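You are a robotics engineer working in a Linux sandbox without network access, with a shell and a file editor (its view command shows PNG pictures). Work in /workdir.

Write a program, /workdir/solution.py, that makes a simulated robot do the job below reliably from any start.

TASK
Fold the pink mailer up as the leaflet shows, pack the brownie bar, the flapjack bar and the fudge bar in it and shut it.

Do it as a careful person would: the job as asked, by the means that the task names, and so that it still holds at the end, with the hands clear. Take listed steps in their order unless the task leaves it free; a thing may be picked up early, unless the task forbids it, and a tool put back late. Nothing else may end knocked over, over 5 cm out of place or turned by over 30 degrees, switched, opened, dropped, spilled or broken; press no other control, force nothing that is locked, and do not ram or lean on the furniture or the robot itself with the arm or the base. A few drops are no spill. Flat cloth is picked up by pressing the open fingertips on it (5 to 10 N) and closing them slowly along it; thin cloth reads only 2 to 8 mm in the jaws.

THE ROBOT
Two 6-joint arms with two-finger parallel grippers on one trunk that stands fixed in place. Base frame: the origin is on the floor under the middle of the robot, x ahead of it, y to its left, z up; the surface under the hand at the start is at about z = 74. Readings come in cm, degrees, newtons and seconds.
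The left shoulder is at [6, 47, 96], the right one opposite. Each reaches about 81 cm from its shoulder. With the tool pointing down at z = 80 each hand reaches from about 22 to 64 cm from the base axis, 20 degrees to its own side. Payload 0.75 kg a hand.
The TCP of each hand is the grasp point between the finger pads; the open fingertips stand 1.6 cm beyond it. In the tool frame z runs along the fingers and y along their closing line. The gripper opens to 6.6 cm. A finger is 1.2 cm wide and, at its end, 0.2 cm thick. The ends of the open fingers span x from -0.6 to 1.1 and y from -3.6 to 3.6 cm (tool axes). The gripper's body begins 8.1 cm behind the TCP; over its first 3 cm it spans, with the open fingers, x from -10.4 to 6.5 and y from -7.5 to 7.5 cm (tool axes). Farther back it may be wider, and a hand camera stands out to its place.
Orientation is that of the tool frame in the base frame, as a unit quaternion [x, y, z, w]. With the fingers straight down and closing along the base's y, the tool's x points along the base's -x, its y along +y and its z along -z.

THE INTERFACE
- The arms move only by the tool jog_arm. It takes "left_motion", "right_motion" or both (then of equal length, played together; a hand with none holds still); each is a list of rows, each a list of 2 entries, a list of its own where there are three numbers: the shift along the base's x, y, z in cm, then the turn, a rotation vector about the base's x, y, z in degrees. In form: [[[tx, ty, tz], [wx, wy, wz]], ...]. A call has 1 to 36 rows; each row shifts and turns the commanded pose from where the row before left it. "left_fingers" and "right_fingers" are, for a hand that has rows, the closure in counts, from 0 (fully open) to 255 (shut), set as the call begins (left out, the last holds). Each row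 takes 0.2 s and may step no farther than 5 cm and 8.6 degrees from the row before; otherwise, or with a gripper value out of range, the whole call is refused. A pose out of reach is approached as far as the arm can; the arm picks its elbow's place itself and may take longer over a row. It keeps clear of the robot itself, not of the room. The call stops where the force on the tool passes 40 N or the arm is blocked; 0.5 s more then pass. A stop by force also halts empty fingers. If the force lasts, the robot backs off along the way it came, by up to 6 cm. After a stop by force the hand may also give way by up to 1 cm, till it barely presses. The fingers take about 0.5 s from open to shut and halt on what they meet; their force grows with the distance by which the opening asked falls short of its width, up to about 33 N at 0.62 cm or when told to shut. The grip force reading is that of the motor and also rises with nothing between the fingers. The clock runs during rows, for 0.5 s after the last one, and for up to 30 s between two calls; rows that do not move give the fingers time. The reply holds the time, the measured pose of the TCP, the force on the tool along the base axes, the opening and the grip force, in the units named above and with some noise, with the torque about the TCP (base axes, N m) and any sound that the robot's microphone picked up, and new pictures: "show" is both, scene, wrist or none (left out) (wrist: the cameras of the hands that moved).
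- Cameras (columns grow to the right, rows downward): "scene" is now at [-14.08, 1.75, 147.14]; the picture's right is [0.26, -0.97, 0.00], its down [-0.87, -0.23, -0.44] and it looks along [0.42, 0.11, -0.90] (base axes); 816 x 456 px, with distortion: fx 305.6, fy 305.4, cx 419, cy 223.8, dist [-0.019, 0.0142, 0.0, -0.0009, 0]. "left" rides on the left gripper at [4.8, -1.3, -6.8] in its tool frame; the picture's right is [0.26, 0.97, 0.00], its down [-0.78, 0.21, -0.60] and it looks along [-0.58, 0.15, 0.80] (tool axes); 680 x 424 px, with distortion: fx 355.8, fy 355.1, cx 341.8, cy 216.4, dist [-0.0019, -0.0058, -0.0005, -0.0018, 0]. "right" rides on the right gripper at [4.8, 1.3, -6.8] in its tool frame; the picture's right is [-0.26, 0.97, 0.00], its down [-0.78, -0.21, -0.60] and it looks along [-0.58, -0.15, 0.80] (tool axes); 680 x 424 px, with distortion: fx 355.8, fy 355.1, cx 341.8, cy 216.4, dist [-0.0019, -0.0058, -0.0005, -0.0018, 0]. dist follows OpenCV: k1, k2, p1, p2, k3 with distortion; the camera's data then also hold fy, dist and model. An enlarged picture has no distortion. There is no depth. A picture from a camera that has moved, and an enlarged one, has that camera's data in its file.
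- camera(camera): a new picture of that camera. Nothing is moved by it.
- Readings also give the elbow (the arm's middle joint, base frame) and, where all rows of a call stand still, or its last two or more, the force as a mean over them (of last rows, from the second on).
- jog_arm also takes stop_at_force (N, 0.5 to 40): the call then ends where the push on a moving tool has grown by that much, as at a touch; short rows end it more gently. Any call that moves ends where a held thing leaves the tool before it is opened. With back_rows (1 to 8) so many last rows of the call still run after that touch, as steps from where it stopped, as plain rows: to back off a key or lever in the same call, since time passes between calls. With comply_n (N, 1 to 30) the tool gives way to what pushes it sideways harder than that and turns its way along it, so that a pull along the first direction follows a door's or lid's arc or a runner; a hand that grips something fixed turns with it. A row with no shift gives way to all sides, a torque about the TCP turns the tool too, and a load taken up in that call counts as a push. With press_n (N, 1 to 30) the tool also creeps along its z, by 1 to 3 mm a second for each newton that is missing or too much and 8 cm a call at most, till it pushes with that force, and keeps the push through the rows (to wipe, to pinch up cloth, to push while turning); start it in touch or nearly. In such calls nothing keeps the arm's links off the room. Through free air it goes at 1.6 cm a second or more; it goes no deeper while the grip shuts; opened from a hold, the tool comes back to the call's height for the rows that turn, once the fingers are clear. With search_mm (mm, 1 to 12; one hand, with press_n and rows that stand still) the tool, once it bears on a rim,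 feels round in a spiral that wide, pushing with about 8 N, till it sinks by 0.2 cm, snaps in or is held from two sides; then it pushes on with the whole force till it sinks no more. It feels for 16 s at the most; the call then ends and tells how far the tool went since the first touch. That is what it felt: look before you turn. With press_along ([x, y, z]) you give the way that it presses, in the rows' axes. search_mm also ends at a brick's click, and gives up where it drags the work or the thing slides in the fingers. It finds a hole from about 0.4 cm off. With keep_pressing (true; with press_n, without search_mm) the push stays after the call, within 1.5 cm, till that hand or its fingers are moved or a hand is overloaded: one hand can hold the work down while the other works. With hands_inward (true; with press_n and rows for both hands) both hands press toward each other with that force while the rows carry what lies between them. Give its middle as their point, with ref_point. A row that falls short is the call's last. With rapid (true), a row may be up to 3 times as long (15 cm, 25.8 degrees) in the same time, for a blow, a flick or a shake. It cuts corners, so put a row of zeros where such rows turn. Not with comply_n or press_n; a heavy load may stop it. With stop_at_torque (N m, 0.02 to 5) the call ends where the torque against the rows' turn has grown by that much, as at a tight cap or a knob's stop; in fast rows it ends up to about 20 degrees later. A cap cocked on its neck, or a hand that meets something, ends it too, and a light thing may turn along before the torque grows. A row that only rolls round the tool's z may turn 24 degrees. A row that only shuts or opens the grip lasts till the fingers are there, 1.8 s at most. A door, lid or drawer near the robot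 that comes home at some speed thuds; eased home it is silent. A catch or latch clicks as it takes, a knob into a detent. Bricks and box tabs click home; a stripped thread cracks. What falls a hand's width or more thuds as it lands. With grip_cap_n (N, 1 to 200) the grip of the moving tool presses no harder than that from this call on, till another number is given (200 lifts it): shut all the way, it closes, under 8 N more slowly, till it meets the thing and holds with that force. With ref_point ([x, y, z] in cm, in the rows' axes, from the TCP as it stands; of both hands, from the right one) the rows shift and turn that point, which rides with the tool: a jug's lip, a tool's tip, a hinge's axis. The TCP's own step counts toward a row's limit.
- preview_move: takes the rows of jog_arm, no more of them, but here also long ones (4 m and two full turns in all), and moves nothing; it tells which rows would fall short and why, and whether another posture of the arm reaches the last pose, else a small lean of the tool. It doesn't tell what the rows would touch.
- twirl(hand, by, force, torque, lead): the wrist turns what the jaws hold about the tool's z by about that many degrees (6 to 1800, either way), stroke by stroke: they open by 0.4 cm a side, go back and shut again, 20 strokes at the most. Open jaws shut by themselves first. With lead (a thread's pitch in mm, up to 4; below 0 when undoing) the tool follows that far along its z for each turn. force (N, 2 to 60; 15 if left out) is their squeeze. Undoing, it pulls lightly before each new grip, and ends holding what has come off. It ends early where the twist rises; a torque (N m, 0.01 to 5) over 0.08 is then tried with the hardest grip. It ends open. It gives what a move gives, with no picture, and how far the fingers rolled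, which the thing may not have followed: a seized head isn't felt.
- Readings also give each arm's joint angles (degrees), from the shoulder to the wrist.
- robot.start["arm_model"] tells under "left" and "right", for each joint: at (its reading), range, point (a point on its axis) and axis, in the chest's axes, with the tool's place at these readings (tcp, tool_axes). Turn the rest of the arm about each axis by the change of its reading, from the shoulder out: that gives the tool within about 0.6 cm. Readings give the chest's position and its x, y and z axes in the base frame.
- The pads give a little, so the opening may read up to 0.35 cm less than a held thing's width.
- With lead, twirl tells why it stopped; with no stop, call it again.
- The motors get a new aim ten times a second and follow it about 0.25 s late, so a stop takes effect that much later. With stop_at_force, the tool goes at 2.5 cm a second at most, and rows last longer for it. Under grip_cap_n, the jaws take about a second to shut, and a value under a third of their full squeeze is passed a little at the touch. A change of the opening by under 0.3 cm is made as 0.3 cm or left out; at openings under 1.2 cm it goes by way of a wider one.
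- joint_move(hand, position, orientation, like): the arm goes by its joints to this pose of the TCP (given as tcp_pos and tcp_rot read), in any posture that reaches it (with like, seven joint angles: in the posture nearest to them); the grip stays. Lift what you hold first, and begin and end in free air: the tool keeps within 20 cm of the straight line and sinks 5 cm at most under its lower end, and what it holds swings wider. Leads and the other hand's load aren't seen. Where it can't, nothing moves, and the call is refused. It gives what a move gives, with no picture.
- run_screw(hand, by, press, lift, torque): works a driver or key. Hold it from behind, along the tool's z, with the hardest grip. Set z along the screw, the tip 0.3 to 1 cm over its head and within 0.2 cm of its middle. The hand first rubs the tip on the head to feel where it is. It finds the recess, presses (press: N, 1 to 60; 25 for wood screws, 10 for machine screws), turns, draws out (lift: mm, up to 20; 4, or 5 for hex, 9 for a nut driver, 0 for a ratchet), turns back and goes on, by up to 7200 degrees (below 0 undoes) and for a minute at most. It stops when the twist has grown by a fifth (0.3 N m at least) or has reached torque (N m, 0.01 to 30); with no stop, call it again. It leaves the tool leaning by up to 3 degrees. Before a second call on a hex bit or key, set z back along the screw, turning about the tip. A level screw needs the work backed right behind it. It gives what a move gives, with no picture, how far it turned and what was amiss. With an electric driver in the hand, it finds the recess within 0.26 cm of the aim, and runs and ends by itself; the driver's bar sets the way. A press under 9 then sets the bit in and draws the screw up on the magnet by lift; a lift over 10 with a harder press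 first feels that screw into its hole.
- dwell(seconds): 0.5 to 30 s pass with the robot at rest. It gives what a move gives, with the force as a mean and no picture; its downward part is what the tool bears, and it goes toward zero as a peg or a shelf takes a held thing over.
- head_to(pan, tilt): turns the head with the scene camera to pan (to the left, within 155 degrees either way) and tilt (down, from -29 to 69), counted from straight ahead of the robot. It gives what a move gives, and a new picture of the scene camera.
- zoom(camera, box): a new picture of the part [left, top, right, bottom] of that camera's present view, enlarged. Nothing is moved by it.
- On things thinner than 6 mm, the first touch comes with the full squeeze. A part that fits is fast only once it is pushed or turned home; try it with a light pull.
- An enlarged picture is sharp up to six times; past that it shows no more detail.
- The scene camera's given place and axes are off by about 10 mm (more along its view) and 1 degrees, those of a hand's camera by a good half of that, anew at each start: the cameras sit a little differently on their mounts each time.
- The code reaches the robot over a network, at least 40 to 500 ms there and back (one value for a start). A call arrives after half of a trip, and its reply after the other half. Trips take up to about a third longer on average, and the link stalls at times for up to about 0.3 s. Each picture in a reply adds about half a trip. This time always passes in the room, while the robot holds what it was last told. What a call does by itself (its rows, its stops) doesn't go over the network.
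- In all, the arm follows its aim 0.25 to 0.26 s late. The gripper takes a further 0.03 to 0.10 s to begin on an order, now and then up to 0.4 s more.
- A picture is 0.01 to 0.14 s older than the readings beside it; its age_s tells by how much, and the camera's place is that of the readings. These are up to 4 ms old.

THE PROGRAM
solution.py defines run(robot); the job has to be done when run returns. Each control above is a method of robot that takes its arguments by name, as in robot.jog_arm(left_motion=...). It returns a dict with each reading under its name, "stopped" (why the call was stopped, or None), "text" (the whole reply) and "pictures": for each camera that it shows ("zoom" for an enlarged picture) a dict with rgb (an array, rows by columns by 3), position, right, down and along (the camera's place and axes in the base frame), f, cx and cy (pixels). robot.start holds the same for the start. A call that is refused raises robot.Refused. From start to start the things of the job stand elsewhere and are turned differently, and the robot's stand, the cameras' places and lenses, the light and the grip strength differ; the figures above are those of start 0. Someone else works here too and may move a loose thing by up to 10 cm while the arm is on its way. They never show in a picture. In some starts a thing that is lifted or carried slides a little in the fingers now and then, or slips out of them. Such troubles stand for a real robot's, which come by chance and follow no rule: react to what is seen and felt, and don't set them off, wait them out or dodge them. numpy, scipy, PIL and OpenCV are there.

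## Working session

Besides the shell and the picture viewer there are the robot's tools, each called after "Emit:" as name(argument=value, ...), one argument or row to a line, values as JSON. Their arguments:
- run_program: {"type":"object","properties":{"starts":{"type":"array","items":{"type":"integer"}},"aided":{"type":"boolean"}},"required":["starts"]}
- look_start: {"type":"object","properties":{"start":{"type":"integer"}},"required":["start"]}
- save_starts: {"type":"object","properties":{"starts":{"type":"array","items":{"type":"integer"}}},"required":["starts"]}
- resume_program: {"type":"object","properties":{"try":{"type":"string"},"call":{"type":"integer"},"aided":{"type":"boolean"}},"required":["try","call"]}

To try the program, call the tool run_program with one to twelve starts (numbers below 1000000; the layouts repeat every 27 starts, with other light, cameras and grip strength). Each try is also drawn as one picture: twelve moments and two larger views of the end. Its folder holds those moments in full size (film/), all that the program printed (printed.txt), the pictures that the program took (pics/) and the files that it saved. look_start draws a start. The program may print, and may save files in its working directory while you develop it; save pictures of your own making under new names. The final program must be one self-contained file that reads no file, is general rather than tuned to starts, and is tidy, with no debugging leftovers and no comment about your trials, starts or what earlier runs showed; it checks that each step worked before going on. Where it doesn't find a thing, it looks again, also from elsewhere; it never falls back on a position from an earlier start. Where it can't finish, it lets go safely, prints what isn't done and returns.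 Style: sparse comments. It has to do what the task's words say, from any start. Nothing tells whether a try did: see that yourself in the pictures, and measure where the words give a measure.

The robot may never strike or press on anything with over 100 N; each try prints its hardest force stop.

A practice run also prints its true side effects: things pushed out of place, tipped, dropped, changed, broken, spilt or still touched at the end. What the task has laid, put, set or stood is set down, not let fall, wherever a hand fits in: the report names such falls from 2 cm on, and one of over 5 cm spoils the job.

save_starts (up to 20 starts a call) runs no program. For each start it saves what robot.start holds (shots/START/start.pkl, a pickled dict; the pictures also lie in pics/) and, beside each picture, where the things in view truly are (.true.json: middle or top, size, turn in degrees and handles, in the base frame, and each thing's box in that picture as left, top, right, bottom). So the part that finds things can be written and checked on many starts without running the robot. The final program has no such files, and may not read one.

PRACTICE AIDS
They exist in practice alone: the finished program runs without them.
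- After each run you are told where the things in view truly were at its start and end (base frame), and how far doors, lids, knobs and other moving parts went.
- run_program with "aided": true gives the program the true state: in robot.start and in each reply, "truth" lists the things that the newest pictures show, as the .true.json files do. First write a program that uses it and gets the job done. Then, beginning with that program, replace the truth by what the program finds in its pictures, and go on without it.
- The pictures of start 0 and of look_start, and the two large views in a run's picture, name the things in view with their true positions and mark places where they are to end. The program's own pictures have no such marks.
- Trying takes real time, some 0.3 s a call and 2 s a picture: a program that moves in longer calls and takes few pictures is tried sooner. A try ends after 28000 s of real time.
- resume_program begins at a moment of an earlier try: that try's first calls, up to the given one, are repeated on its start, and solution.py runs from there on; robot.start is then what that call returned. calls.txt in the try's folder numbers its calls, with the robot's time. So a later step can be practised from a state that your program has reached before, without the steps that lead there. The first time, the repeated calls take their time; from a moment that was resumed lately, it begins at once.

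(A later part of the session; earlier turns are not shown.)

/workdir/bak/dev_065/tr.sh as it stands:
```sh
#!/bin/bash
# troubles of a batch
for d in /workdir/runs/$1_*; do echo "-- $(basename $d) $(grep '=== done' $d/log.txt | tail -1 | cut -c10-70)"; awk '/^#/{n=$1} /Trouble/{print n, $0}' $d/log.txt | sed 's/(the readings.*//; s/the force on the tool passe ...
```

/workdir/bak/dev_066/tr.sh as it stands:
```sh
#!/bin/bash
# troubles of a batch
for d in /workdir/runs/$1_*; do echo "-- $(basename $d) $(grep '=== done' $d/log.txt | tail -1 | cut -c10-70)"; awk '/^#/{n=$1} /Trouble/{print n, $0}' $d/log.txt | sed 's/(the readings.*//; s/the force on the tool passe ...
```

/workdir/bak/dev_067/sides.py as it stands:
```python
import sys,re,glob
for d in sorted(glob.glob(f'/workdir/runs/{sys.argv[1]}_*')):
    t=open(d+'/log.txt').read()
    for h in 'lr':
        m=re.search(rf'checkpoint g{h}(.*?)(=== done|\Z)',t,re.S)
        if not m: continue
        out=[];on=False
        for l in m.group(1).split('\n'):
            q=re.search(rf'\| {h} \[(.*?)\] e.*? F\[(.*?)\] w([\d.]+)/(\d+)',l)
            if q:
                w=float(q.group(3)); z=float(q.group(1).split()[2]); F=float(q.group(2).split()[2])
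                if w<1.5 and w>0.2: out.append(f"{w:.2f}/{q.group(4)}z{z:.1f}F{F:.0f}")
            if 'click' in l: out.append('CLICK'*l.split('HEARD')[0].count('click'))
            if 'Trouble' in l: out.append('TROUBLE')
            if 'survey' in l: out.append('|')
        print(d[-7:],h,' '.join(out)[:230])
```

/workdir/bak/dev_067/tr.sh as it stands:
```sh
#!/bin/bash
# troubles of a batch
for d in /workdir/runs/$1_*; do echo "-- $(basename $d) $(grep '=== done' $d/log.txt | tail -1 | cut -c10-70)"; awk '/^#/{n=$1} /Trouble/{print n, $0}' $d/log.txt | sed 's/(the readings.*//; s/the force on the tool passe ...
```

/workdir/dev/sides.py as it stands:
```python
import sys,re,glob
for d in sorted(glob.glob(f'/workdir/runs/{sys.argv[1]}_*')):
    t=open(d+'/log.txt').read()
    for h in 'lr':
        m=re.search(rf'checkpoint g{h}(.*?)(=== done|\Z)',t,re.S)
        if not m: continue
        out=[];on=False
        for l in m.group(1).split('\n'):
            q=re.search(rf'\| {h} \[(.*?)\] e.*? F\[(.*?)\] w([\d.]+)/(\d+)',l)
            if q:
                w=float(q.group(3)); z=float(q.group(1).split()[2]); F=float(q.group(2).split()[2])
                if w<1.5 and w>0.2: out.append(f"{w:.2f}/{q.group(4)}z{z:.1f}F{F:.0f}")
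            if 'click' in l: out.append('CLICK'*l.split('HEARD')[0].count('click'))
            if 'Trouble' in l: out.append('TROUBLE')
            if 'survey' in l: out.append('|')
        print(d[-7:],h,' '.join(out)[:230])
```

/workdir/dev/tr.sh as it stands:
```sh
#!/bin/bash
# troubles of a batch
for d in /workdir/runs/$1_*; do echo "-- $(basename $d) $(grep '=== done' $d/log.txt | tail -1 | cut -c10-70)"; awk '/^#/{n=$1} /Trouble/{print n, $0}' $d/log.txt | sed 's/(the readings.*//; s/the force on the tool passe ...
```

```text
truly, at the end (base frame, cm): pink mailer middle [41.7, 1.1, 74.1], turned -88.0 degrees; pink mailer left wall top middle [41.4, 10.4, 80.5], turned to 87.5 degrees (shut 90.0, open 0.0); pink mailer left front ear middle [38.0, 10.3, 77.2], turned to 89.6 degrees (shut 90.0, open 0.0); pink mailer left outer wall middle [41.4, 10.7, 77.3], turned to 89.6 degrees (shut 90.0, open 0.0); pink mailer left inner wall middle [41.4, 10.2, 77.4], turned to 92.8 degrees (shut 90.0, open 0.0); pink mailer left lid wing middle [41.3, 9.3, 78.1], turned to 101.6 degrees (shut 90.0, open 0.0); pink mailer lid middle [41.7, 1.1, 80.4], turned to 89.6 degrees (shut 90.0, open 0.0); pink mailer right wall top middle [41.9, -8.3, 80.5], turned to 87.8 degrees (shut 90.0, open 0.0); pink mailer tuck flap middle [35.7, 0.9, 77.5], turned to 90.0 degrees (shut 90.0, open 0.0); pink mailer front wall middle [35.5, 0.9, 77.3], turned to 89.3 degrees (shut 90.0, open 0.0)
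truly, parts that move: pink mailer left back ear turns from 90 (shut) to 0 (open) degrees: 0 at the start, -29 to 172 on the way, 89.5 at the end; pink mailer left lid wing turns from 90 (shut) to 0 (open) degrees: 0 at the start, 0 to 172 on the way, 101.6 at the end; pink mailer back wall turns from 90 (shut) to 0 (open) degrees: -0 at the start, -0 to 147.6 on the way, 91 at the end; pink mailer left outer wall turns from 90 (shut) to 0 (open) degrees: 0 at the start, -1.4 to 90.5 on the way, 89.6 at the end; pink mailer left wall top turns from 90 (shut) to 0 (open) degrees: 0 at the start, -0.4 to 101.5 on the way, 87.5 at the end; pink mailer lid turns from 90 (shut) to 0 (open) degrees: -0 at the start, -6.1 to 89.6 on the way, 89.6 at the end; pink mailer left inner wall turns from 90 (shut) to 0 (open) degrees: 0 at the start, 0 to 107.2 on the way, 92.8 at the end; pink mailer tuck flap turns from 90 (shut) to 0 (open) degrees: -0 at the start, -0 to 126.4 on the way, 90 at the end
ALL DONE

start 28: the program ran to its end; ended at 1378 s after 542 calls; force stops 0; side effects: none; picture: runs/067_start28/film.png
truly, at the start (base frame, cm): pink mailer middle [34.3, -11.7, 74.1], turned -112.0 degrees; brownie bar middle [39.5, 32.1, 74.9], turned 153.0 degrees; pink mailer inside top [34.7, -11.8, 74.2], turned -112.0 degrees; flapjack bar middle [47.2, -37.2, 75.0], turned -130.0 degrees; fudge bar middle [58.1, -20.1, 75.0], turned -29.0 degrees; pink mailer left front ear middle [30.4, 2.9, 74.1], turned to -0.0 degrees (shut 90.0, open 0.0); pink mailer left wall top middle [40.4, 3.3, 74.1], turned to 0.0 degrees (shut 90.0, open 0.0); pink mailer left inner wall middle [41.7, 6.5, 74.1], turned to 0.0 degrees (shut 90.0, open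 0.0); pink mailer left outer wall middle [39.1, 0.2, 74.1], turned to 0.0 degrees (shut 90.0, open 0.0); pink mailer left back ear middle [47.3, -4.0, 74.1], turned to 0.0 degrees (shut 90.0, open 0.0); pink mailer front wall middle [25.7, -8.2, 74.1], turned to 0.0 degrees (shut 90.0, open 0.0); pink mailer back wall middle [42.9, -15.2, 74.1], turned to -0.0 degrees (shut 90.0, open 0.0); pink mailer right back ear middle [38.2, -26.3, 74.1], turned to 0.0 degrees (shut 90.0, open 0.0); pink mailer right outer wall middle [29.4, -23.5, 74.1], turned to 0.0 degrees (shut 90.0, open 0.0); pink mailer right wall top middle [28.1, -26.7, 74.1], turned to 0.0 degrees (shut 90.0, open 0.0); pink mailer left lid wing middle [55.8, -8.4, 74.1], turned to 0.0 degrees (shut 90.0, open 0.0)
truly, at the end (base frame, cm): pink mailer middle [40.7, 0.7, 74.1], turned -88.0 degrees; pink mailer left wall top middle [40.3, 10.1, 80.5], turned to 88.0 degrees (shut 90.0, open 0.0); pink mailer left front ear middle [36.9, 10.0, 77.2], turned to 89.6 degrees (shut 90.0, open 0.0); pink mailer left outer wall middle [40.3, 10.3, 77.3], turned to 89.6 degrees (shut 90.0, open 0.0); pink mailer left inner wall middle [40.3, 9.9, 77.4], turned to 92.2 degrees (shut 90.0, open 0.0); pink mailer left lid wing middle [40.3, 9.2, 77.9], turned to 97.6 degrees (shut 90.0, open 0.0); pink mailer lid middle [40.7, 0.7, 80.3], turned to 91.2 degrees (shut 90.0, open 0.0); pink mailer right wall top middle [41.1, -8.6, 80.5], turned to 88.2 degrees (shut 90.0, open 0.0); pink mailer front wall middle [34.6, 0.5, 77.3], turned to 89.4 degrees (shut 90.0, open 0.0); pink mailer tuck flap middle [34.8, 0.5, 77.2], turned to 88.4 degrees (shut 90.0, open 0.0)
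truly, parts that move: pink mailer left front ear turns from 90 (shut) to 0 (open) degrees: -0 at the start, -38.8 to 172 on the way, 89.6 at the end; pink mailer left wall top turns from 90 (shut) to 0 (open) degrees: 0 at the start, -0.5 to 101.8 on the way, 88 at the end; pink mailer left inner wall turns from 90 (shut) to 0 (open) degrees: 0 at the start, 0 to 107.8 on the way, 92.2 at the end; pink mailer left outer wall turns from 90 (shut) to 0 (open) degrees: 0 at the start, -1.2 to 90.5 on the way, 89.6 at the end; pink mailer left back ear turns from 90 (shut) to 0 (open) degrees: 0 at the start, -28.7 to 172 on the way, 89.5 at the end; pink mailer front wall turns from 90 (shut) to 0 (open) degrees: 0 at the start, 0 to 155.3 on the way, 89.4 at the end; pink mailer back wall turns from 90 (shut) to 0 (open) degrees: -0 at the start, -0 to 146.2 on the way, 90.8 at the end; pink mailer right back ear turns from 90 (shut) to 0 (open) degrees: 0 at the start, -1.3 to 172 on the way, 89.5 at the end
ALL DONE

start 31: the program ran to its end; ended at 871 s after 346 calls; force stops 0; side effects: none; picture: runs/067_start31/film.png
truly, at the start (base frame, cm): pink mailer middle [25.2, 0.2, 74.1], turned -95.0 degrees; brownie bar middle [33.1, 34.6, 74.9], turned 55.0 degrees; pink mailer inside top [25.6, 0.2, 74.2], turned -95.0 degrees; flapjack bar middle [35.8, -26.6, 74.8], turned 179.0 degrees; fudge bar middle [47.6, -18.9, 75.0], turned 137.0 degrees; pink mailer right back ear middle [33.2, -12.6, 74.1], turned to 0.0 degrees (shut 90.0, open 0.0); pink mailer right lid wing middle [42.7, -12.6, 74.1], turned to -0.0 degrees (shut 90.0, open 0.0); pink mailer right wall top middle [23.7, -15.9, 74.1], turned to 0.0 degrees (shut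 90.0, open 0.0); pink mailer right inner wall middle [23.4, -19.3, 74.1], turned to 0.0 degrees (shut 90.0, open 0.0); pink mailer right outer wall middle [24.0, -12.5, 74.1], turned to 0.0 degrees (shut 90.0, open 0.0); pink mailer left back ear middle [35.4, 11.4, 74.1], turned to 0.0 degrees (shut 90.0, open 0.0); pink mailer left outer wall middle [26.4, 13.0, 74.1], turned to -0.0 degrees (shut 90.0, open 0.0); pink mailer left wall top middle [26.7, 16.4, 74.1], turned to 0.0 degrees (shut 90.0, open 0.0); pink mailer back wall middle [34.4, -0.6, 74.1], turned to -0.0 degrees (shut 90.0, open 0.0); pink mailer lid middle [43.6, -1.5, 74.1], turned to -0.0 degrees (shut 90.0, open 0.0); pink mailer left inner wall middle [27.0, 19.8, 74.1], turned to 0.0 degrees (shut 90.0, open 0.0)
truly, at the end (base frame, cm): pink mailer middle [43.2, -32.7, 81.4], turned -85.0 degrees; brownie bar middle [41.4, 43.2, 74.9], turned 140.0 degrees; pink mailer inside top [43.4, -32.7, 81.0], turned -85.0 degrees; flapjack bar middle [41.5, -43.0, 74.8], turned 39.0 degrees; fudge bar middle [30.3, -47.0, 74.8], turned 41.0 degrees; pink mailer right front ear middle [47.0, -41.4, 85.8], turned to 89.2 degrees (shut 90.0, open 0.0); pink mailer front wall middle [46.1, -31.8, 87.7], turned to 88.5 degrees (shut 90.0, open 0.0); pink mailer right outer wall middle [46.7, -44.0, 82.5], turned to 49.4 degrees (shut 90.0, open 0.0); pink mailer right wall top middle [49.5, -45.8, 82.8], turned to 57.3 degrees (shut 90.0, open 0.0); pink mailer right inner wall middle [51.5, -43.1, 82.7], turned to 33.6 degrees (shut 90.0, open 0.0); pink mailer right back ear middle [47.4, -42.0, 78.9], turned to 89.0 degrees (shut 90.0, open 0.0); pink mailer left front ear middle [45.4, -22.8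, 84.1], turned to 89.5 degrees (shut 90.0, open 0.0); pink mailer left inner wall middle [45.7, -23.3, 80.7], turned to 92.6 degrees (shut 90.0, open 0.0); pink mailer left outer wall middle [45.6, -22.8, 80.7], turned to 89.6 degrees (shut 90.0, open 0.0); pink mailer back wall middle [46.7, -32.9, 75.3], turned to 87.5 degrees (shut 90.0, open 0.0); pink mailer right lid wing middle [57.0, -43.2, 76.4], turned to -0.1 degrees (shut 90.0, open 0.0)
truly, parts that move: pink mailer right back ear turns from 90 (shut) to 0 (open) degrees: 0 at the start, -20.1 to 172 on the way, 89 at the end; pink mailer right lid wing turns from 90 (shut) to 0 (open) degrees: -0 at the start, -0.1 to -0 on the way, -0.1 at the end; pink mailer right wall top turns from 90 (shut) to 0 (open) degrees: 0 at the start, -0.3 to 103.5 on the way, 57.3 at the end; pink mailer right inner wall turns from 90 (shut) to 0 (open) degrees: 0 at the start, 0 to 63.9 on the way, 33.6 at the end; pink mailer right outer wall turns from 90 (shut) to 0 (open) degrees: 0 at the start, 0 to 90.4 on the way, 49.4 at the end; pink mailer left back ear turns from 90 (shut) to 0 (open) degrees: 0 at the start, -28 to 172 on the way, 89.5 at the end; pink mailer left outer wall turns from 90 (shut) to 0 (open) degrees: -0 at the start, -0.8 to 90.5 on the way, 89.6 at the end; pink mailer left wall top turns from 90 (shut) to 0 (open) degrees: 0 at the start, -0.4 to 103.1 on the way, 87.5 at the end
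FAILED the mailer does not look as it should

start 46: the program ran to its end; ended at 937 s after 431 calls; force stops 1, the hardest at 42 N; side effects: none; picture: runs/067_start46/film.png
truly, at the start (base frame, cm): pink mailer middle [30.0, 3.8, 74.1], turned -83.0 degrees; brownie bar middle [39.4, 37.9, 74.9], turned -100.0 degrees; pink mailer inside top [30.4, 3.9, 74.2], turned -83.0 degrees; flapjack bar middle [40.4, -20.6, 75.0], turned 111.0 degrees; fudge bar middle [53.7, -21.9, 74.8], turned -69.0 degrees; pink mailer right inner wall middle [32.4, -15.7, 74.1], turned to -0.0 degrees (shut 90.0, open 0.0); pink mailer right wall top middle [32.0, -12.3, 74.1], turned to -0.0 degrees (shut 90.0, open 0.0); pink mailer right back ear middle [40.6, -7.1, 74.1], turned to 0.0 degrees (shut 90.0, open 0.0); pink mailer right outer wall middle [31.6, -8.9, 74.1], turned to -0.0 degrees (shut 90.0, open 0.0); pink mailer right lid wing middle [49.9, -5.1, 74.1], turned to 0.0 degrees (shut 90.0, open 0.0); pink mailer right front ear middle [22.4, -9.3, 74.1], turned to -0.0 degrees (shut 90.0, open 0.0); pink mailer back wall middle [39.3, 4.9, 74.1], turned to 0.0 degrees (shut 90.0, open 0.0); pink mailer left outer wall middle [28.5, 16.5, 74.1], turned to -0.0 degrees (shut 90.0, open 0.0); pink mailer left back ear middle [37.7, 16.9, 74.1], turned to 0.0 degrees (shut 90.0, open 0.0); pink mailer left wall top middle [28.1, 19.9, 74.1], turned to -0.0 degrees (shut 90.0, open 0.0); pink mailer left inner wall middle [27.7, 23.3, 74.1], turned to -0.0 degrees (shut 90.0, open 0.0)
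truly, at the end (base frame, cm): pink mailer middle [38.7, -1.1, 74.1], turned -111.0 degrees; brownie bar middle [42.0, 42.7, 74.9], turned -38.0 degrees; pink mailer inside top [39.1, -1.3, 74.2], turned -111.0 degrees; flapjack bar middle [30.6, -47.1, 74.8], turned 40.0 degrees; fudge bar middle [41.2, -43.3, 74.8], turned -140.0 degrees; pink mailer right lid wing middle [41.2, -14.0, 86.6], turned to 0.0 degrees (shut 90.0, open 0.0); pink mailer tuck flap middle [45.8, -3.8, 95.3], turned to 0.1 degrees (shut 90.0, open 0.0); pink mailer right inner wall middle [31.8, -19.5, 74.2], turned to 0.1 degrees (shut 90.0, open 0.0); pink mailer left lid wing middle [48.6, 7.0, 86.7], turned to 14.1 degrees (shut 90.0, open 0.0); pink mailer left wall top middle [43.6, 11.6, 79.4], turned to 25.0 degrees (shut 90.0, open 0.0); pink mailer left inner wall middle [42.6, 9.0, 81.1], turned to 74.5 degrees (shut 90.0, open 0.0); pink mailer right wall top middle [33.0, -16.3, 74.1], turned to 0.4 degrees (shut 90.0, open 0.0); pink mailer right back ear middle [38.8, -11.1, 77.3], turned to 90.7 degrees (shut 90.0, open 0.0); pink mailer lid middle [45.2, -3.6, 86.5], turned to -0.8 degrees (shut 90.0, open 0.0); pink mailer right outer wall middle [34.2, -13.1, 74.1], turned to 0.2 degrees (shut 90.0, open 0.0); pink mailer left outer wall middle [42.9, 9.7, 76.6], turned to 51.8 degrees (shut 90.0, open 0.0)
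truly, parts that move: pink mailer right inner wall turns from 90 (shut) to 0 (open) degrees: -0 at the start, -0 to 0.1 on the way, 0.1 at the end; pink mailer right wall top turns from 90 (shut) to 0 (open) degrees: -0 at the start, -0 to 0.4 on the way, 0.4 at the end; pink mailer right back ear turns from 90 (shut) to 0 (open) degrees: 0 at the start, -22.1 to 172 on the way, 90.7 at the end; pink mailer right outer wall turns from 90 (shut) to 0 (open) degrees: -0 at the start, -0.2 to 3.2 on the way, 0.2 at the end; pink mailer right lid wing turns from 90 (shut) to 0 (open) degrees: 0 at the start, 0 to 0 on the way, 0 at the end; pink mailer right front ear turns from 90 (shut) to 0 (open) degrees: -0 at the start, -44.8 to 172 on the way, 90.2 at the end; pink mailer back wall turns from 90 (shut) to 0 (open) degrees: 0 at the start, 0 to 147.6 on the way, 86.6 at the end; pink mailer left outer wall turns from 90 (shut) to 0 (open) degrees: -0 at the start, -0.8 to 92.1 on the way, 51.8 at the end
FAILED the left wall is not locked

start 33: the program ran to its end; ended at 1140 s after 492 calls; force stops 0; side effects: none; picture: runs/067_start33/film.png
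truly, at the start (base frame, cm): pink mailer middle [31.2, -0.8, 74.1], turned -86.0 degrees; brownie bar middle [56.0, 23.1, 74.9], turned -68.0 degrees; pink mailer inside top [31.6, -0.8, 74.2], turned -86.0 degrees; flapjack bar middle [53.2, -33.4, 74.8], turned 135.0 degrees; fudge bar middle [59.8, -18.9, 74.8], turned -169.0 degrees; pink mailer right inner wall middle [32.5, -20.4, 74.1], turned to 0.0 degrees (shut 90.0, open 0.0); pink mailer right wall top middle [32.3, -17.0, 74.1], turned to 0.0 degrees (shut 90.0, open 0.0); pink mailer right back ear middle [41.1, -12.2, 74.1], turned to 0.0 degrees (shut 90.0, open 0.0); pink mailer right outer wall middle [32.1, -13.6, 74.1], turned to 0.0 degrees (shut 90.0, open 0.0); pink mailer left outer wall middle [30.3, 11.9, 74.1], turned to 0.0 degrees (shut 90.0, open 0.0); pink mailer left back ear middle [39.5, 11.8, 74.1], turned to 0.0 degrees (shut 90.0, open 0.0); pink mailer left wall top middle [30.1, 15.4, 74.1], turned to 0.0 degrees (shut 90.0, open 0.0); pink mailer left inner wall middle [29.9, 18.7, 74.1], turned to 0.0 degrees (shut 90.0, open 0.0); pink mailer right lid wing middle [50.6, -10.7, 74.1], turned to 0.0 degrees (shut 90.0, open 0.0); pink mailer back wall middle [40.5, -0.2, 74.1], turned to -0.0 degrees (shut 90.0, open 0.0); pink mailer left front ear middle [21.3, 10.6, 74.1], turned to -0.0 degrees (shut 90.0, open 0.0)
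truly, at the end (base frame, cm): pink mailer middle [40.4, 1.4, 74.1], turned -87.0 degrees; pink mailer left wall top middle [40.0, 10.8, 80.5], turned to 87.7 degrees (shut 90.0, open 0.0); pink mailer left front ear middle [36.6, 10.6, 77.2], turned to 89.6 degrees (shut 90.0, open 0.0); pink mailer left outer wall middle [40.0, 11.0, 77.3], turned to 89.6 degrees (shut 90.0, open 0.0); pink mailer left inner wall middle [40.0, 10.5, 77.4], turned to 92.6 degrees (shut 90.0, open 0.0); pink mailer left lid wing middle [39.9, 9.6, 78.1], turned to 101.7 degrees (shut 90.0, open 0.0); pink mailer lid middle [40.4, 1.4, 80.5], turned to 89.1 degrees (shut 90.0, open 0.0); pink mailer right wall top middle [40.9, -8.0, 80.5], turned to 87.9 degrees (shut 90.0, open 0.0); pink mailer tuck flap middle [34.5, 1.1, 77.6], turned to 90.5 degrees (shut 90.0, open 0.0); pink mailer front wall middle [34.3, 1.1, 77.3], turned to 89.3 degrees (shut 90.0, open 0.0)
truly, parts that move: pink mailer right inner wall turns from 90 (shut) to 0 (open) degrees: 0 at the start, 0 to 106.1 on the way, 92.3 at the end; pink mailer right wall top turns from 90 (shut) to 0 (open) degrees: 0 at the start, -0.9 to 102.8 on the way, 87.9 at the end; pink mailer right back ear turns from 90 (shut) to 0 (open) degrees: 0 at the start, -21.2 to 172 on the way, 89.6 at the end; pink mailer right outer wall turns from 90 (shut) to 0 (open) degrees: 0 at the start, 0 to 90.4 on the way, 89.6 at the end; pink mailer left outer wall turns from 90 (shut) to 0 (open) degrees: 0 at the start, -1.1 to 90.4 on the way, 89.6 at the end; pink mailer left back ear turns from 90 (shut) to 0 (open) degrees: 0 at the start, -27.6 to 172 on the way, 89.5 at the end; pink mailer left wall top turns from 90 (shut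) to 0 (open) degrees: 0 at the start, -0.5 to 102.6 on the way, 87.7 at the end; pink mailer left inner wall turns from 90 (shut) to 0 (open) degrees: 0 at the start, 0 to 107.6 on the way, 92.6 at the end
ALL DONE

start 49: the program ran to its end; ended at 1138 s after 507 calls; force stops 0; side effects: none; picture: runs/067_start49/film.png
truly, at the start (base frame, cm): pink mailer middle [34.3, -6.2, 74.1], turned -113.0 degrees; brownie bar middle [41.7, 41.4, 74.9], turned -107.0 degrees; pink mailer inside top [34.7, -6.4, 74.2], turned -113.0 degrees; flapjack bar middle [48.6, -22.2, 75.0], turned 106.0 degrees; fudge bar middle [54.8, -33.7, 74.8], turned -38.0 degrees; pink mailer left front ear middle [30.6, 8.4, 74.1], turned to -0.0 degrees (shut 90.0, open 0.0); pink mailer left wall top middle [40.7, 8.7, 74.1], turned to -0.0 degrees (shut 90.0, open 0.0); pink mailer left inner wall middle [42.0, 11.8, 74.1], turned to -0.0 degrees (shut 90.0, open 0.0); pink mailer left outer wall middle [39.3, 5.5, 74.1], turned to -0.0 degrees (shut 90.0, open 0.0); pink mailer right back ear middle [38.0, -20.9, 74.1], turned to 0.0 degrees (shut 90.0, open 0.0); pink mailer right outer wall middle [29.3, -18.0, 74.1], turned to 0.0 degrees (shut 90.0, open 0.0); pink mailer right wall top middle [27.9, -21.2, 74.1], turned to -0.0 degrees (shut 90.0, open 0.0); pink mailer front wall middle [25.8, -2.6, 74.1], turned to 0.0 degrees (shut 90.0, open 0.0); pink mailer right inner wall middle [26.6, -24.3, 74.1], turned to -0.0 degrees (shut 90.0, open 0.0); pink mailer right lid wing middle [47.1, -23.8, 74.1], turned to -0.0 degrees (shut 90.0, open 0.0); pink mailer left back ear middle [47.5, 1.3, 74.1], turned to 0.0 degrees (shut 90.0, open 0.0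)
truly, at the end (base frame, cm): pink mailer middle [41.1, 0.7, 74.1], turned -89.0 degrees; pink mailer left wall top middle [41.0, 10.1, 80.5], turned to 88.0 degrees (shut 90.0, open 0.0); pink mailer left front ear middle [37.6, 10.0, 77.2], turned to 89.5 degrees (shut 90.0, open 0.0); pink mailer left outer wall middle [41.0, 10.3, 77.3], turned to 89.6 degrees (shut 90.0, open 0.0); pink mailer left lid wing middle [40.9, 9.2, 78.0], turned to 96.2 degrees (shut 90.0, open 0.0); pink mailer left inner wall middle [41.0, 9.8, 77.4], turned to 92.2 degrees (shut 90.0, open 0.0); pink mailer lid middle [41.1, 0.7, 80.4], turned to 89.9 degrees (shut 90.0, open 0.0); pink mailer tuck flap middle [35.2, 0.6, 77.4], turned to 89.7 degrees (shut 90.0, open 0.0); pink mailer front wall middle [35.0, 0.6, 77.3], turned to 89.2 degrees (shut 90.0, open 0.0)
truly, parts that move: pink mailer left front ear turns from 90 (shut) to 0 (open) degrees: -0 at the start, -28.7 to 172 on the way, 89.5 at the end; pink mailer left wall top turns from 90 (shut) to 0 (open) degrees: -0 at the start, -0.6 to 102 on the way, 88 at the end; pink mailer left inner wall turns from 90 (shut) to 0 (open) degrees: -0 at the start, -0 to 107.7 on the way, 92.2 at the end; pink mailer left outer wall turns from 90 (shut) to 0 (open) degrees: -0 at the start, -1.2 to 90.4 on the way, 89.6 at the end; pink mailer right back ear turns from 90 (shut) to 0 (open) degrees: 0 at the start, -20.5 to 172 on the way, 89.6 at the end; pink mailer right outer wall turns from 90 (shut) to 0 (open) degrees: 0 at the start, 0 to 90.4 on the way, 89.6 at the end; pink mailer right wall top turns from 90 (shut) to 0 (open) degrees: -0 at the start, -0.3 to 102.9 on the way, 88.3 at the end; pink mailer front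 wall turns from 90 (shut) to 0 (open) degrees: 0 at the start, 0 to 153.2 on the way, 89.2 at the end
ALL DONE
```

```bash
cd /workdir; dev/tr.sh 067; dev/py dev/sides.py 067 | cut -c1-170; for s in 29 37; do echo == $s; awk '/done packing the flapjack/,0' runs/067_start$s/log.txt | grep -E "survey|Trouble|##" | sed 's/  */ /g' | cut -c1-150 | tail -14; done
```

```text
-- 067_start28 shutting the lid sim 1376 real 444 cpu 6
      1 #42 Trouble: stopped in row 11 (left hand): the held thing left the tool; the commanded pose is now the measur
-- 067_start29 packing the flapjack bar sim 975 real 63 cpu 2
      1 #378 Trouble: stopped in row 11 (right hand): the held thing left the tool; the commanded pose is now the meas
      1 #474 Trouble FINAL the mailer does not look as it should
-- 067_start31 the left side wall sim 744 real 217 cpu 5
      1 #335 Trouble: it found no way there; nothing moved
      1 #345 Trouble FINAL the mailer does not look as it should
-- 067_start33 shutting the lid sim 1138 real 426 cpu 6
-- 067_start36 shutting the lid sim 1296 real 429 cpu 6
-- 067_start37 packing the flapjack bar sim 928 real 54 cpu 2
      1 #385 Trouble: the fudge bar has moved
      2 #498 Trouble: the right hand does not reach [ 60.4 -19.8  69.9]
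      1 #516 Trouble FINAL the right wing is not folded in
-- 067_start41 shutting the lid sim 1152 real 463 cpu 11
-- 067_start42 shutting the lid sim 1222 real 514 cpu 8
-- 067_start44 shutting the lid sim 1165 real 380 cpu 9
      1 #52 Trouble: the brownie bar has moved
-- 067_start45 shutting the lid sim 1141 real 419 cpu 6
-- 067_start46 turning the ears in sim 594 real 267 cpu 8
      1 #291 Trouble: stopped in row 3 (left hand):  at 42 N 
      1 #431 Trouble FINAL the left wall is not locked
-- 067_start49 shutting the lid sim 1136 real 376 cpu 6
start28 l 1.21/15z2.9F10 1.21/15z2.9F6 0.55/27z2.9F11 0.59/14z2.9F12 0.59/13z2.6F20 CLICKCLICK 0.59/13z2.6F-8 |
start28 r 1.40/28z2.8F7 1.44/14z2.8F4 0.55/28z3.0F9 0.59/14z3.0F11 0.59/14z2.6F19 CLICKCLICK 0.59/12z2.7F-5 |
start29 l 1.34/13z2.8F10 1.34/13z2.8F7 0.54/21z2.9F12 0.58/13z2.9F11 0.61/12z2.4F17 CLICKCLICK 0.59/11z2.4F-6 |
start29 r 1.20/8z2.9F13 1.15/12z2.9F11 0.56/21z2.9F13 0.58/14z2.9F13 0.61/12z2.2F16 CLICKCLICK 0.59/12z2.3F-6 |
start31 l 1.12/14z2.9F11 1.10/14z2.9F9 0.54/26z2.9F13 0.58/14z2.9F12 0.61/12z2.4F18 CLICKCLICK 0.59/13z2.4F-6 |
start31 r TROUBLE | | TROUBLE
start33 l 1.08/14z2.9F11 1.07/13z2.9F6 0.53/33z2.9F12 0.57/15z2.9F12 0.59/12z2.3F16 CLICKCLICK 0.59/13z2.3F-6 |
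start33 r 0.83/1z2.5F0 0.81/1z2.4F3 0.81/0z2.4F2 0.57/14z2.4F-1 0.59/13z2.3F14 0.60/15z2.1F16 CLICKCLICK 0.57/14z2.0F-4 |
start36 l 0.97/15z3.0F11 0.96/15z3.0F6 0.55/27z2.9F13 0.57/14z2.9F11 0.59/12z2.2F14 CLICKCLICK 0.59/12z2.2F-4 |
start36 r 0.97/14z2.8F9 0.95/13z2.8F6 0.53/32z2.8F9 0.57/15z2.8F8 0.60/13z2.3F14 CLICKCLICK 0.59/12z2.3F-6 |
start37 l 1.01/11z2.8F9 0.83/13z2.8F8 0.56/16z1.8F11 CLICKCLICK 0.56/16z1.8F3 |
start37 r 0.97/0z2.6F-1 0.95/0z2.7F4 0.95/0z2.7F4 0.56/16z2.6F-1 0.58/16z2.5F16 0.58/16z2.5F20 CLICKCLICK 0.58/15z2.5F-5 |
start41 l 1.35/19z3.3F8 1.38/15z3.3F9 0.57/18z3.4F14 0.60/13z3.4F12 0.63/13z2.8F16 CLICKCLICK 0.60/12z2.8F-11 |
start41 r | 1.35/24z3.2F5 1.38/16z3.2F4 0.54/24z3.4F10 0.57/12z3.4F11 0.63/14z2.9F17 CLICKCLICK 0.57/13z3.0F-5 |
start42 l 1.33/14z2.8F9 1.31/14z2.8F8 0.58/16z2.8F14 0.58/14z2.8F12 0.59/13z2.2F16 CLICKCLICK 0.58/13z2.2F-7 |
start42 r 1.44/19z2.9F8 1.46/14z2.9F5 0.54/23z3.1F14 0.58/14z3.1F13 0.61/13z2.3F16 CLICKCLICK 0.58/12z2.3F-6 |
start44 l | 1.08/15z2.8F10 1.08/15z2.8F8 0.53/33z2.8F10 0.58/14z2.8F10 0.60/13z2.3F16 CLICKCLICK 0.58/12z2.4F-6 |
start44 r 1.25/33z3.0F12 1.30/14z3.0F7 0.53/32z3.0F13 0.58/14z3.0F13 0.60/12z2.3F15 CLICKCLICK 0.60/12z2.4F-6 |
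start45 l 0.92/5z2.7F1 0.89/5z2.7F7 0.89/4z2.7F7 0.58/13z2.7F5 0.60/13z2.5F19 CLICKCLICK 0.58/13z2.6F-4 |
start45 r 0.94/0z2.6F1 0.96/1z2.5F3 0.94/0z2.4F1 0.57/14z2.4F1 0.57/14z2.4F17 0.58/15z2.3F21 CLICKCLICK 0.57/15z2.3F-2 |
start46 l | TROUBLE | | | | | | | | 0.89/1z2.6F5 0.55/12z2.5F3 0.59/13z2.3F14 0.59/14z2.0F14 0.58/13z1.6F15 0.55/12z1.5F15 0.56/13z1.4F20 0.56/13z1.5F1 | | 0.95/1z2.7F2 0
start49 l 1.22/13z2.6F8 1.22/13z2.6F5 0.54/26z2.7F12 0.58/13z2.7F11 0.61/14z2.4F20 CLICKCLICK 0.58/14z2.4F-6 |
start49 r 1.34/16z3.0F8 1.31/15z3.0F5 0.58/17z3.2F12 0.58/13z3.1F12 0.61/14z2.9F19 CLICKCLICK 0.58/13z2.9F-8 |
== 29
 survey [42.43 0.41 -0.58] off [0.33 0.11 0.42] (173, 40) B:91 Lid:0 T:36
 ## [[42.2, 0.4, 74.1] 0 t0] Lid=1.6 T=67 lt=88 lw=97
 survey [42.49 0.54 0.39] off [0.29 0.14 0.39] (178, 42) B:92 Lid:1 lw:98
 ## [[42.2, 0.4, 74.1] -1 t0] Lid=0.7 T=67 rt=88 lw=97 rw=97
 survey [42.54 0.44 -0.34] off [0.34 0.04 0.66] (143, 77) B:85 Lid:1 rw:96
 ## [[42.2, 0.4, 74.1] -1 t0] Lid=0.7 T=67 rt=88 lw=97 rw=97
 ## [[42.2, 0.4, 74.1] -1 t0] Lid=0.7 T=67 rt=88 lw=97 rw=97
 survey [42.56 0.44 -0.38] off [0.36 0.04 0.62] (151, 76) B:85 Lid:1 rw:95
 ## [[40.9, 0.6, 74.1] 0 t0] Lid=0.7 T=67 rt=88 lw=97 rw=97
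 survey [41.24 0.67 -0.03] off [ 0.34 0.07 -0.03] (135, 80) B:84
 ## [[40.9, 0.6, 74.1] 0 t0] Lid=0.7 T=67 rt=88 lw=97 rw=97
 ## [[40.9, 0.6, 74.1] 0 t0] Lid=0.7 T=67 rt=88 lw=97 rw=97
 survey [41.23 0.66 0.09] off [0.33 0.06 0.09] (135, 78) B:85
Trouble FINAL the mailer does not look as it should
== 37
 survey [41.35 1.08 -3.63] off [-0.15 0.18 0.37] (139, 64) B:0 Lid:0 rw:79
Trouble: the right hand does not reach [ 60.4 -19.8 69.9]
 ## [[41.6, 0.9, 74.1] -4 t0] Lid=1.2 T=76 rt=88 lw=96 rw=97
 survey [41.42 1.12 -3.87] off [-0.18 0.22 0.13] (158, 64) Lid:0 rw:80
 ## [[41.6, 0.9, 74.1] -4 t0] Lid=1.2 T=76 rt=88 lw=96 rw=97
 ## [[41.6, 0.9, 74.1] -4 t0] Lid=1.2 T=76 rt=88 lw=96 rw=97
 survey [41.42 1.12 -3.77] off [-0.18 0.22 0.23] (158, 65) Lid:0 rw:79
Trouble: the right hand does not reach [ 60.4 -19.8 69.9]
 ## [[41.6, 0.9, 74.1] -4 t0] Lid=1.2 T=76 rt=88 lw=96 rw=97
 survey [41.46 1.1 -4.07] off [-0.14 0.2 -0.07] (157, 67) Lid:0 rw:80
 ## [[41.6, 0.9, 74.1] -4 t0] Lid=1.2 T=76 rt=88 lw=96 rw=97
 ## [[41.6, 0.9, 74.1] -4 t0] Lid=1.2 T=76 rt=88 lw=96 rw=97
 survey [41.46 1.1 -4. ] off [-0.14 0.2 -0. ] (157, 68) Lid:0 rw:80
Trouble FINAL the right wing is not folded in
```

```bash
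cd /workdir; for s in 29 37; do echo == $s; awk '/done packing the flapjack/,0' runs/067_start$s/log.txt | grep -E "survey|Trouble|##" | sed 's/  */ /g' | cut -c1-150 | head -14 | tail -12; done; ls runs/067_start37/sw_* | tail -9 | xargs -n1 basename | tr '\n' ' '; dev/py dev/sw.py $(ls runs/067_start29/sw_* | tail -5 | head -1) $(ls runs/067_start29/sw_* | tail -1) $(ls runs/067_start37/sw_* | tail -7 | head -1) $(ls runs/067_start37/sw_* | tail -1)
```

```text
== 29
 ## [[42.1, 0.3, 74.1] -1 t0] rfe=90 ro=90 rt=88 ri=93
 survey [42.43 0.41 -0.58] off [0.33 0.11 0.42] (173, 40) B:91 Lid:0 T:36
 ## [[42.2, 0.4, 74.1] 0 t0] Lid=1.6 T=67 lt=88 lw=97
 survey [42.49 0.54 0.39] off [0.29 0.14 0.39] (178, 42) B:92 Lid:1 lw:98
 ## [[42.2, 0.4, 74.1] -1 t0] Lid=0.7 T=67 rt=88 lw=97 rw=97
 survey [42.54 0.44 -0.34] off [0.34 0.04 0.66] (143, 77) B:85 Lid:1 rw:96
 ## [[42.2, 0.4, 74.1] -1 t0] Lid=0.7 T=67 rt=88 lw=97 rw=97
 ## [[42.2, 0.4, 74.1] -1 t0] Lid=0.7 T=67 rt=88 lw=97 rw=97
 survey [42.56 0.44 -0.38] off [0.36 0.04 0.62] (151, 76) B:85 Lid:1 rw:95
 ## [[40.9, 0.6, 74.1] 0 t0] Lid=0.7 T=67 rt=88 lw=97 rw=97
 survey [41.24 0.67 -0.03] off [ 0.34 0.07 -0.03] (135, 80) B:84
 ## [[40.9, 0.6, 74.1] 0 t0] Lid=0.7 T=67 rt=88 lw=97 rw=97
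== 37
 ## [[41.5, 1.0, 74.1] -3 t0] rt=88 rw=-1.1
 survey [41.35 1.21 -3.22] off [-0.15 0.21 -0.22] (187, 9) B:91 Lid:0 T:4
 ## [[41.5, 0.9, 74.1] -3 t0] rt=88 rw=-1.1
 survey [41.39 1.15 -3.41] off [-0.11 0.25 -0.41] (180, 18) B:91 Lid:0 T:5
 ## [[41.6, 0.9, 74.1] -4 t0] rt=88 rw=-1.1
 survey [41.47 1.06 -3.82] off [-0.13 0.16 0.18] (202, 32) B:91 Lid:0 T:80
 ## [[41.5, 1.0, 74.1] -3 t0] T=76 lfe=90 lt=88 lw=97 rw=-1.1
 survey [41.37 1.19 -3.16] off [-0.13 0.19 -0.16] (197, 34) B:91 Lid:0 lw:98
 ## [[41.5, 0.9, 74.1] -4 t0] Lid=1.3 T=76 rt=88 lw=96 rw=97
 survey [41.36 1.08 -3.71] off [-0.14 0.18 0.29] (142, 64) B:0 Lid:0 rw:79
 ## [[41.5, 0.9, 74.1] -4 t0] Lid=1.3 T=76 rt=88 lw=96 rw=97
 ## [[41.5, 0.9, 74.1] -4 t0] Lid=1.3 T=76 rt=88 lw=96 rw=97
sw_444.pkl sw_455.pkl sw_473.pkl sw_492.pkl sw_494.pkl sw_503.pkl sw_505.pkl sw_514.pkl sw_516.pkl 
```

View /tmp/m.png

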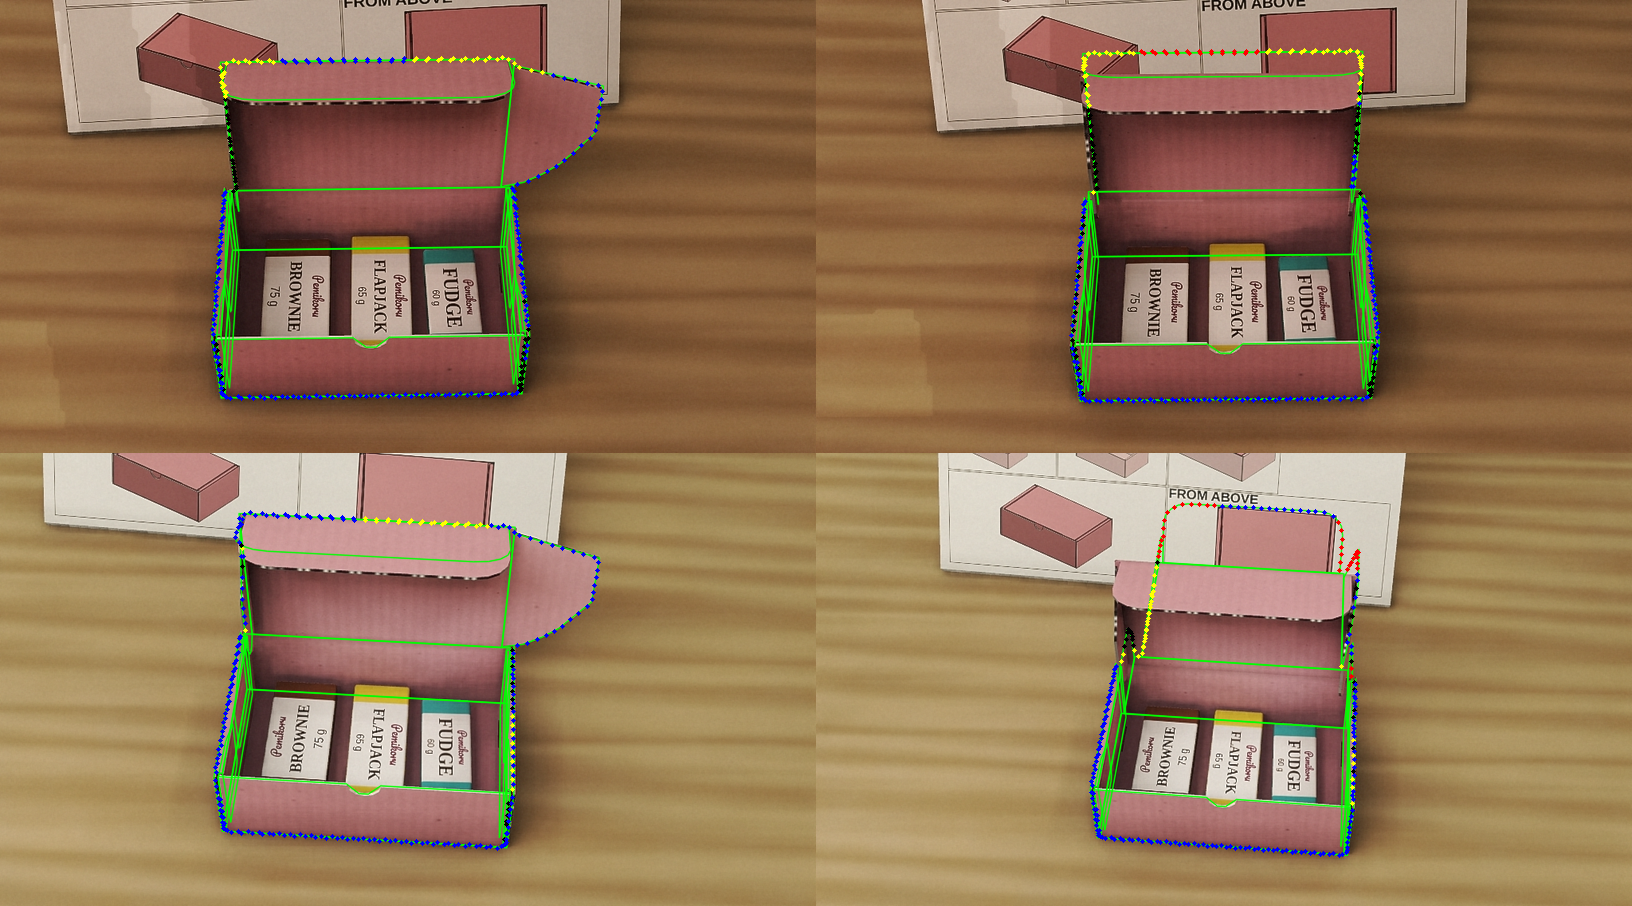

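```bash
cd /workdir; awk '/checkpoint gr/,0' runs/067_start31/log.txt | sed 's/  */ /g; s/\[ /[/g; s/jog_ | //; s/(the readings.*//; s/Lid=[-0-9.]* //; s/, 74.1\]/]/' | cut -c1-200 | head -24; sed -n '328,342p' runs/067_start31/calls.txt | cut -c1-220; echo; awk '/checkpoint gl/,0' runs/067_start46/log.txt | grep -v " zoom$"| sed 's/  */ /g; s/\[ /[/g; s/jog_ | //; s/(the readings.*//; s/Lid=[-0-9.]* //; s/, 74.1\]/]/' | cut -c1-180 | head -36
```

```text
=== checkpoint gr at call 326
#329 t839 l [-1.06 4.95 2.6 ] e[0.14 -0.05 0.1 ] F[-6. 8. 3.] w0.00/26 | r [-3.55 -16.4 5.32] e[-0.25 0.05 -0.02] F[-5. -3. 5.] w4.61/0
#330 t842 l [-1.05 5.02 0.06] e[0.15 0.02 -0.04] F[-2. 3. 18.] w0.00/26
#331 t844 jog_ (l F19) | r [-3.21 -8.58 6.25] e[0.09 -0.22 -0.11] F[0. -2. -7.] w4.61/0
#332 t848 jog_ (l F18) | r [-2.5 -7.47 5.01] e[-0.2 0.05 0.04] F[-6. -8. 3.] w4.61/0
#333 t849 jog_ (l F19) | r [-1.86 -7.62 3.64] e[-0.06 0.16 0.16] F[-4. -8. 4.] w3.82/1
#334 t851 jog_ (l F18) | r [-1.79 -8.13 1.44] e[0.01 0.09 0.24] F[-5. -8. 4.] w2.98/0
#335 t853 jog_ (l F4) | r [-1.98 -8.5 1.88] e[-0.18 1.57 -0.82] F[-0. -3. 0.] w2.10/0 STOP stopped in row 6 (right hand): the held thing left the tool; the commanded pose is now the
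 !! refused right [57. 40. 89. -26. 44. 73.] [56. 40. 88. -26. 45. 73.]
Trouble: it found no way there; nothing moved
#336 t855 l [-1.05 4.89 0.2 ] e[0.01 -0.16 0.14] F[-0. -1. -6.] w0.00/26
#337 t857 l [-4.61 5.66 10.57] e[0.44 -0.58 1.18] F[7. -10. -3.] w0.00/26
#338 t858 r [-1.97 -8.49 1.9 ] e[-0.17 0.29 0.44] F[-1. -3. 1.] w2.10/1
#339 t860 r [-1.93 -8.38 1.9 ] e[-0.13 0.4 0.44] F[-0. -0. 1.] w3.10/0
#340 t862 r [-7.37 -8.38 11.18] e[-0.41 0.41 0.57] F[6. 11. -3.] w3.12/1
#343 t866 zoom
 ## [[43.2, -32.7, 81.4] 5 t88] F=88 B=88 lfe=90 rfe=89 rbe=89 lo=90 lt=88 li=93 ro=49 rt=57 ri=34
 survey [41.72 -3.3 -5.9 ] off [-1.48 29.4 -10.9 ] (1, 245) B:110 ro:94 rt:94 ri:90
#344 t869 head
 ## [[43.2, -32.7, 81.4] 5 t88] F=88 B=88 lfe=90 rfe=89 rbe=89 lo=90 lt=88 li=93 ro=49 rt=57 ri=34
#345 t869 zoom
 ## [[43.2, -32.7, 81.4] 5 t88] F=88 B=88 lfe=90 rfe=89 rbe=89 lo=90 lt=88 li=93 ro=49 rt=57 ri=34
 survey [53.73 -28.74 -86.89] off [10.53 3.96 -91.89] (63, 148) B:79 ro:68 rt:38 ri:15
Trouble FINAL the mailer does not look as it should
328 837.2 s joint_move
329 839.0 s jog_arm
330 841.8 s jog_arm
331 844.4 s jog_arm
332 847.5 s jog_arm
333 849.1 s jog_arm
334 851.4 s jog_arm
335 853.4 s jog_arm
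336 854.7 s jog_arm
337 857.1 s jog_arm
338 858.1 s jog_arm
339 859.7 s jog_arm
340 862.0 s jog_arm
341 864.0 s joint_move
342 866.0 s joint_move

=== checkpoint gl at call 274
#276 t664 r [1.31 -9.07 7.39] e[-0.09 0.28 -0.11] F[-5. -9. 4.] w4.34/0
#277 t665 r [1.31 -9.32 3.45] e[-0.09 0.03 0.05] F[1. 2. 4.] w4.34/0
#278 t667 r [1.29 -9.43 3.25] e[-0.11 -0.08 -0.15] F[-2. -0. 3.] w1.42/0
#279 t669 r [0.97 -9.66 2.43] e[0.16 -0.23 0.06] F[2. 2. 5.] w0.10/22
#280 t670 r [0.77 -9.84 2.11] e[-0.04 -0.41 -0.25] F[1. -1. 2.] w2.50/0
#281 t672 r [-4.74 -9.57 7.77] e[-0.1 -0.12 -0.46] F[4. 9. -7.] w2.50/0
 ## [[41.5, 0.1] -5 t0] lfe=92 lt=34 li=11 lw=19
 survey [41.8 0.23 -5.05] off [0.3 0.13 -0.05] (215, 24) B:89 F:87
#286 t681 l [-3.15 16.31 5.31] e[0.15 -0.15 -0.03] F[-6. 3. 5.] w4.60/0 | r [-1.23 -4.97 2.84] e[-0.03 0.03 0.34] F[-4. -7. 3.] w0.00/26
#287 t683 r [-1.13 -4.86 0.13] e[0.07 0.14 0.03] F[-2. -2. 19.] w0.00/26
#288 t686 l [-3.1 8.97 6.04] e[0.2 0.61 -0.33] F[-3. 4. -4.] w4.60/0 (r F21)
#289 t689 l [-2.34 7.41 5.6 ] e[-0.04 -0.11 0.63] F[-12. 13. 11.] w4.69/3 (r F21)
#290 t691 l [-1.65 7.03 5.78] e[0.15 -0.74 2.3 ] F[-16. 17. 26.] w4.22/14 (r F24)
#291 t692 l [-1.3 6.77 5.81] e[0.5 -1.45 4.61] F[8. -7. -0.] w4.66/5 (r F8) STOP stopped in row 3 (left hand): the force on the tool passed its limit at 42 N 
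Trouble: stopped in row 3 (left hand): the force on the tool passed its limit at 42 N 
#292 t693 l [-1.39 7.04 6.03] e[-0.09 0.27 0.22] F[3. 0. -6.] w4.12/2
#293 t694 l [-1.48 6.6 6.31] e[-0.18 -0.17 0.49] F[5. -5. -5.] w5.11/0
#294 t696 l [-6.94 7.88 15.86] e[-0.28 -0.23 1.16] F[8. -8. -1.] w5.11/0
#295 t697 r [-0.84 -5.18 0.24] e[0.02 0.1 0.11] F[-1. -1. -4.] w0.00/26
#296 t700 r [-4.41 -6.09 10.06] e[0.43 0.63 0.61] F[7. 10. -3.] w0.00/26
 ## [[41.9, -0.9] -5 t0] rfe=89 rbe=89 lo=51 lt=12 li=52 rt=0.4 lw=27
 survey [42.15 -0.68 -4.89] off [0.25 0.22 0.11] (258, 4) lo:49 lt:48 li:18 B:72 F:86 rbe:90 rfe:88
#302 t710 r [1.13 -9.5 7.38] e[-0.27 -0.15 -0.12] F[-5. -8. 3.] w4.39/0
#303 t711 r [1.23 -9.61 3.01] e[-0.17 -0.26 -0.39] F[-4. -4. 4.] w4.39/0
#304 t714 r [1.41 -9.47 3.03] e[0.01 -0.12 -0.37] F[-3. -6. 3.] w1.39/0
#305 t716 r [0.94 -9.19 2. ] e[0.3 0.27 0.94] F[-4. -9. 18.] w0.10/17
#306 t718 r [0.88 -9.24 1.97] e[0.24 0.23 0.91] F[-3. -11. 15.] w2.50/0
#307 t719 r [-5.8 -9.36 5.32] e[0.08 0.1 -0.37] F[3. 8. -7.] w2.50/0
 ## [[39.7, -0.7] -14 t0] lfe=97 lo=48 lt=12 li=52 lw=19
 survey [39.63 -0.16 -15.1 ] off [-0.07 0.54 -1.1 ] (134, 96) B:79 F:83
#310 t723 head
 ## [[39.7, -0.7] -14 t0] lfe=97 lo=48 lt=12 li=52 lw=19
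 ## [[39.7, -0.7] -14 t0] lfe=97 lo=48 lt=12 li=52 lw=19
 survey [40. -0.4 -14.31] off [0.3 0.3 -0.31] (249, 23) B:82 F:76
#313 t728 r [-1.64 -9.29 7.46] e[-0.04 0.06 -0.04] F[-0. -1. 4.] w4.40/0
```

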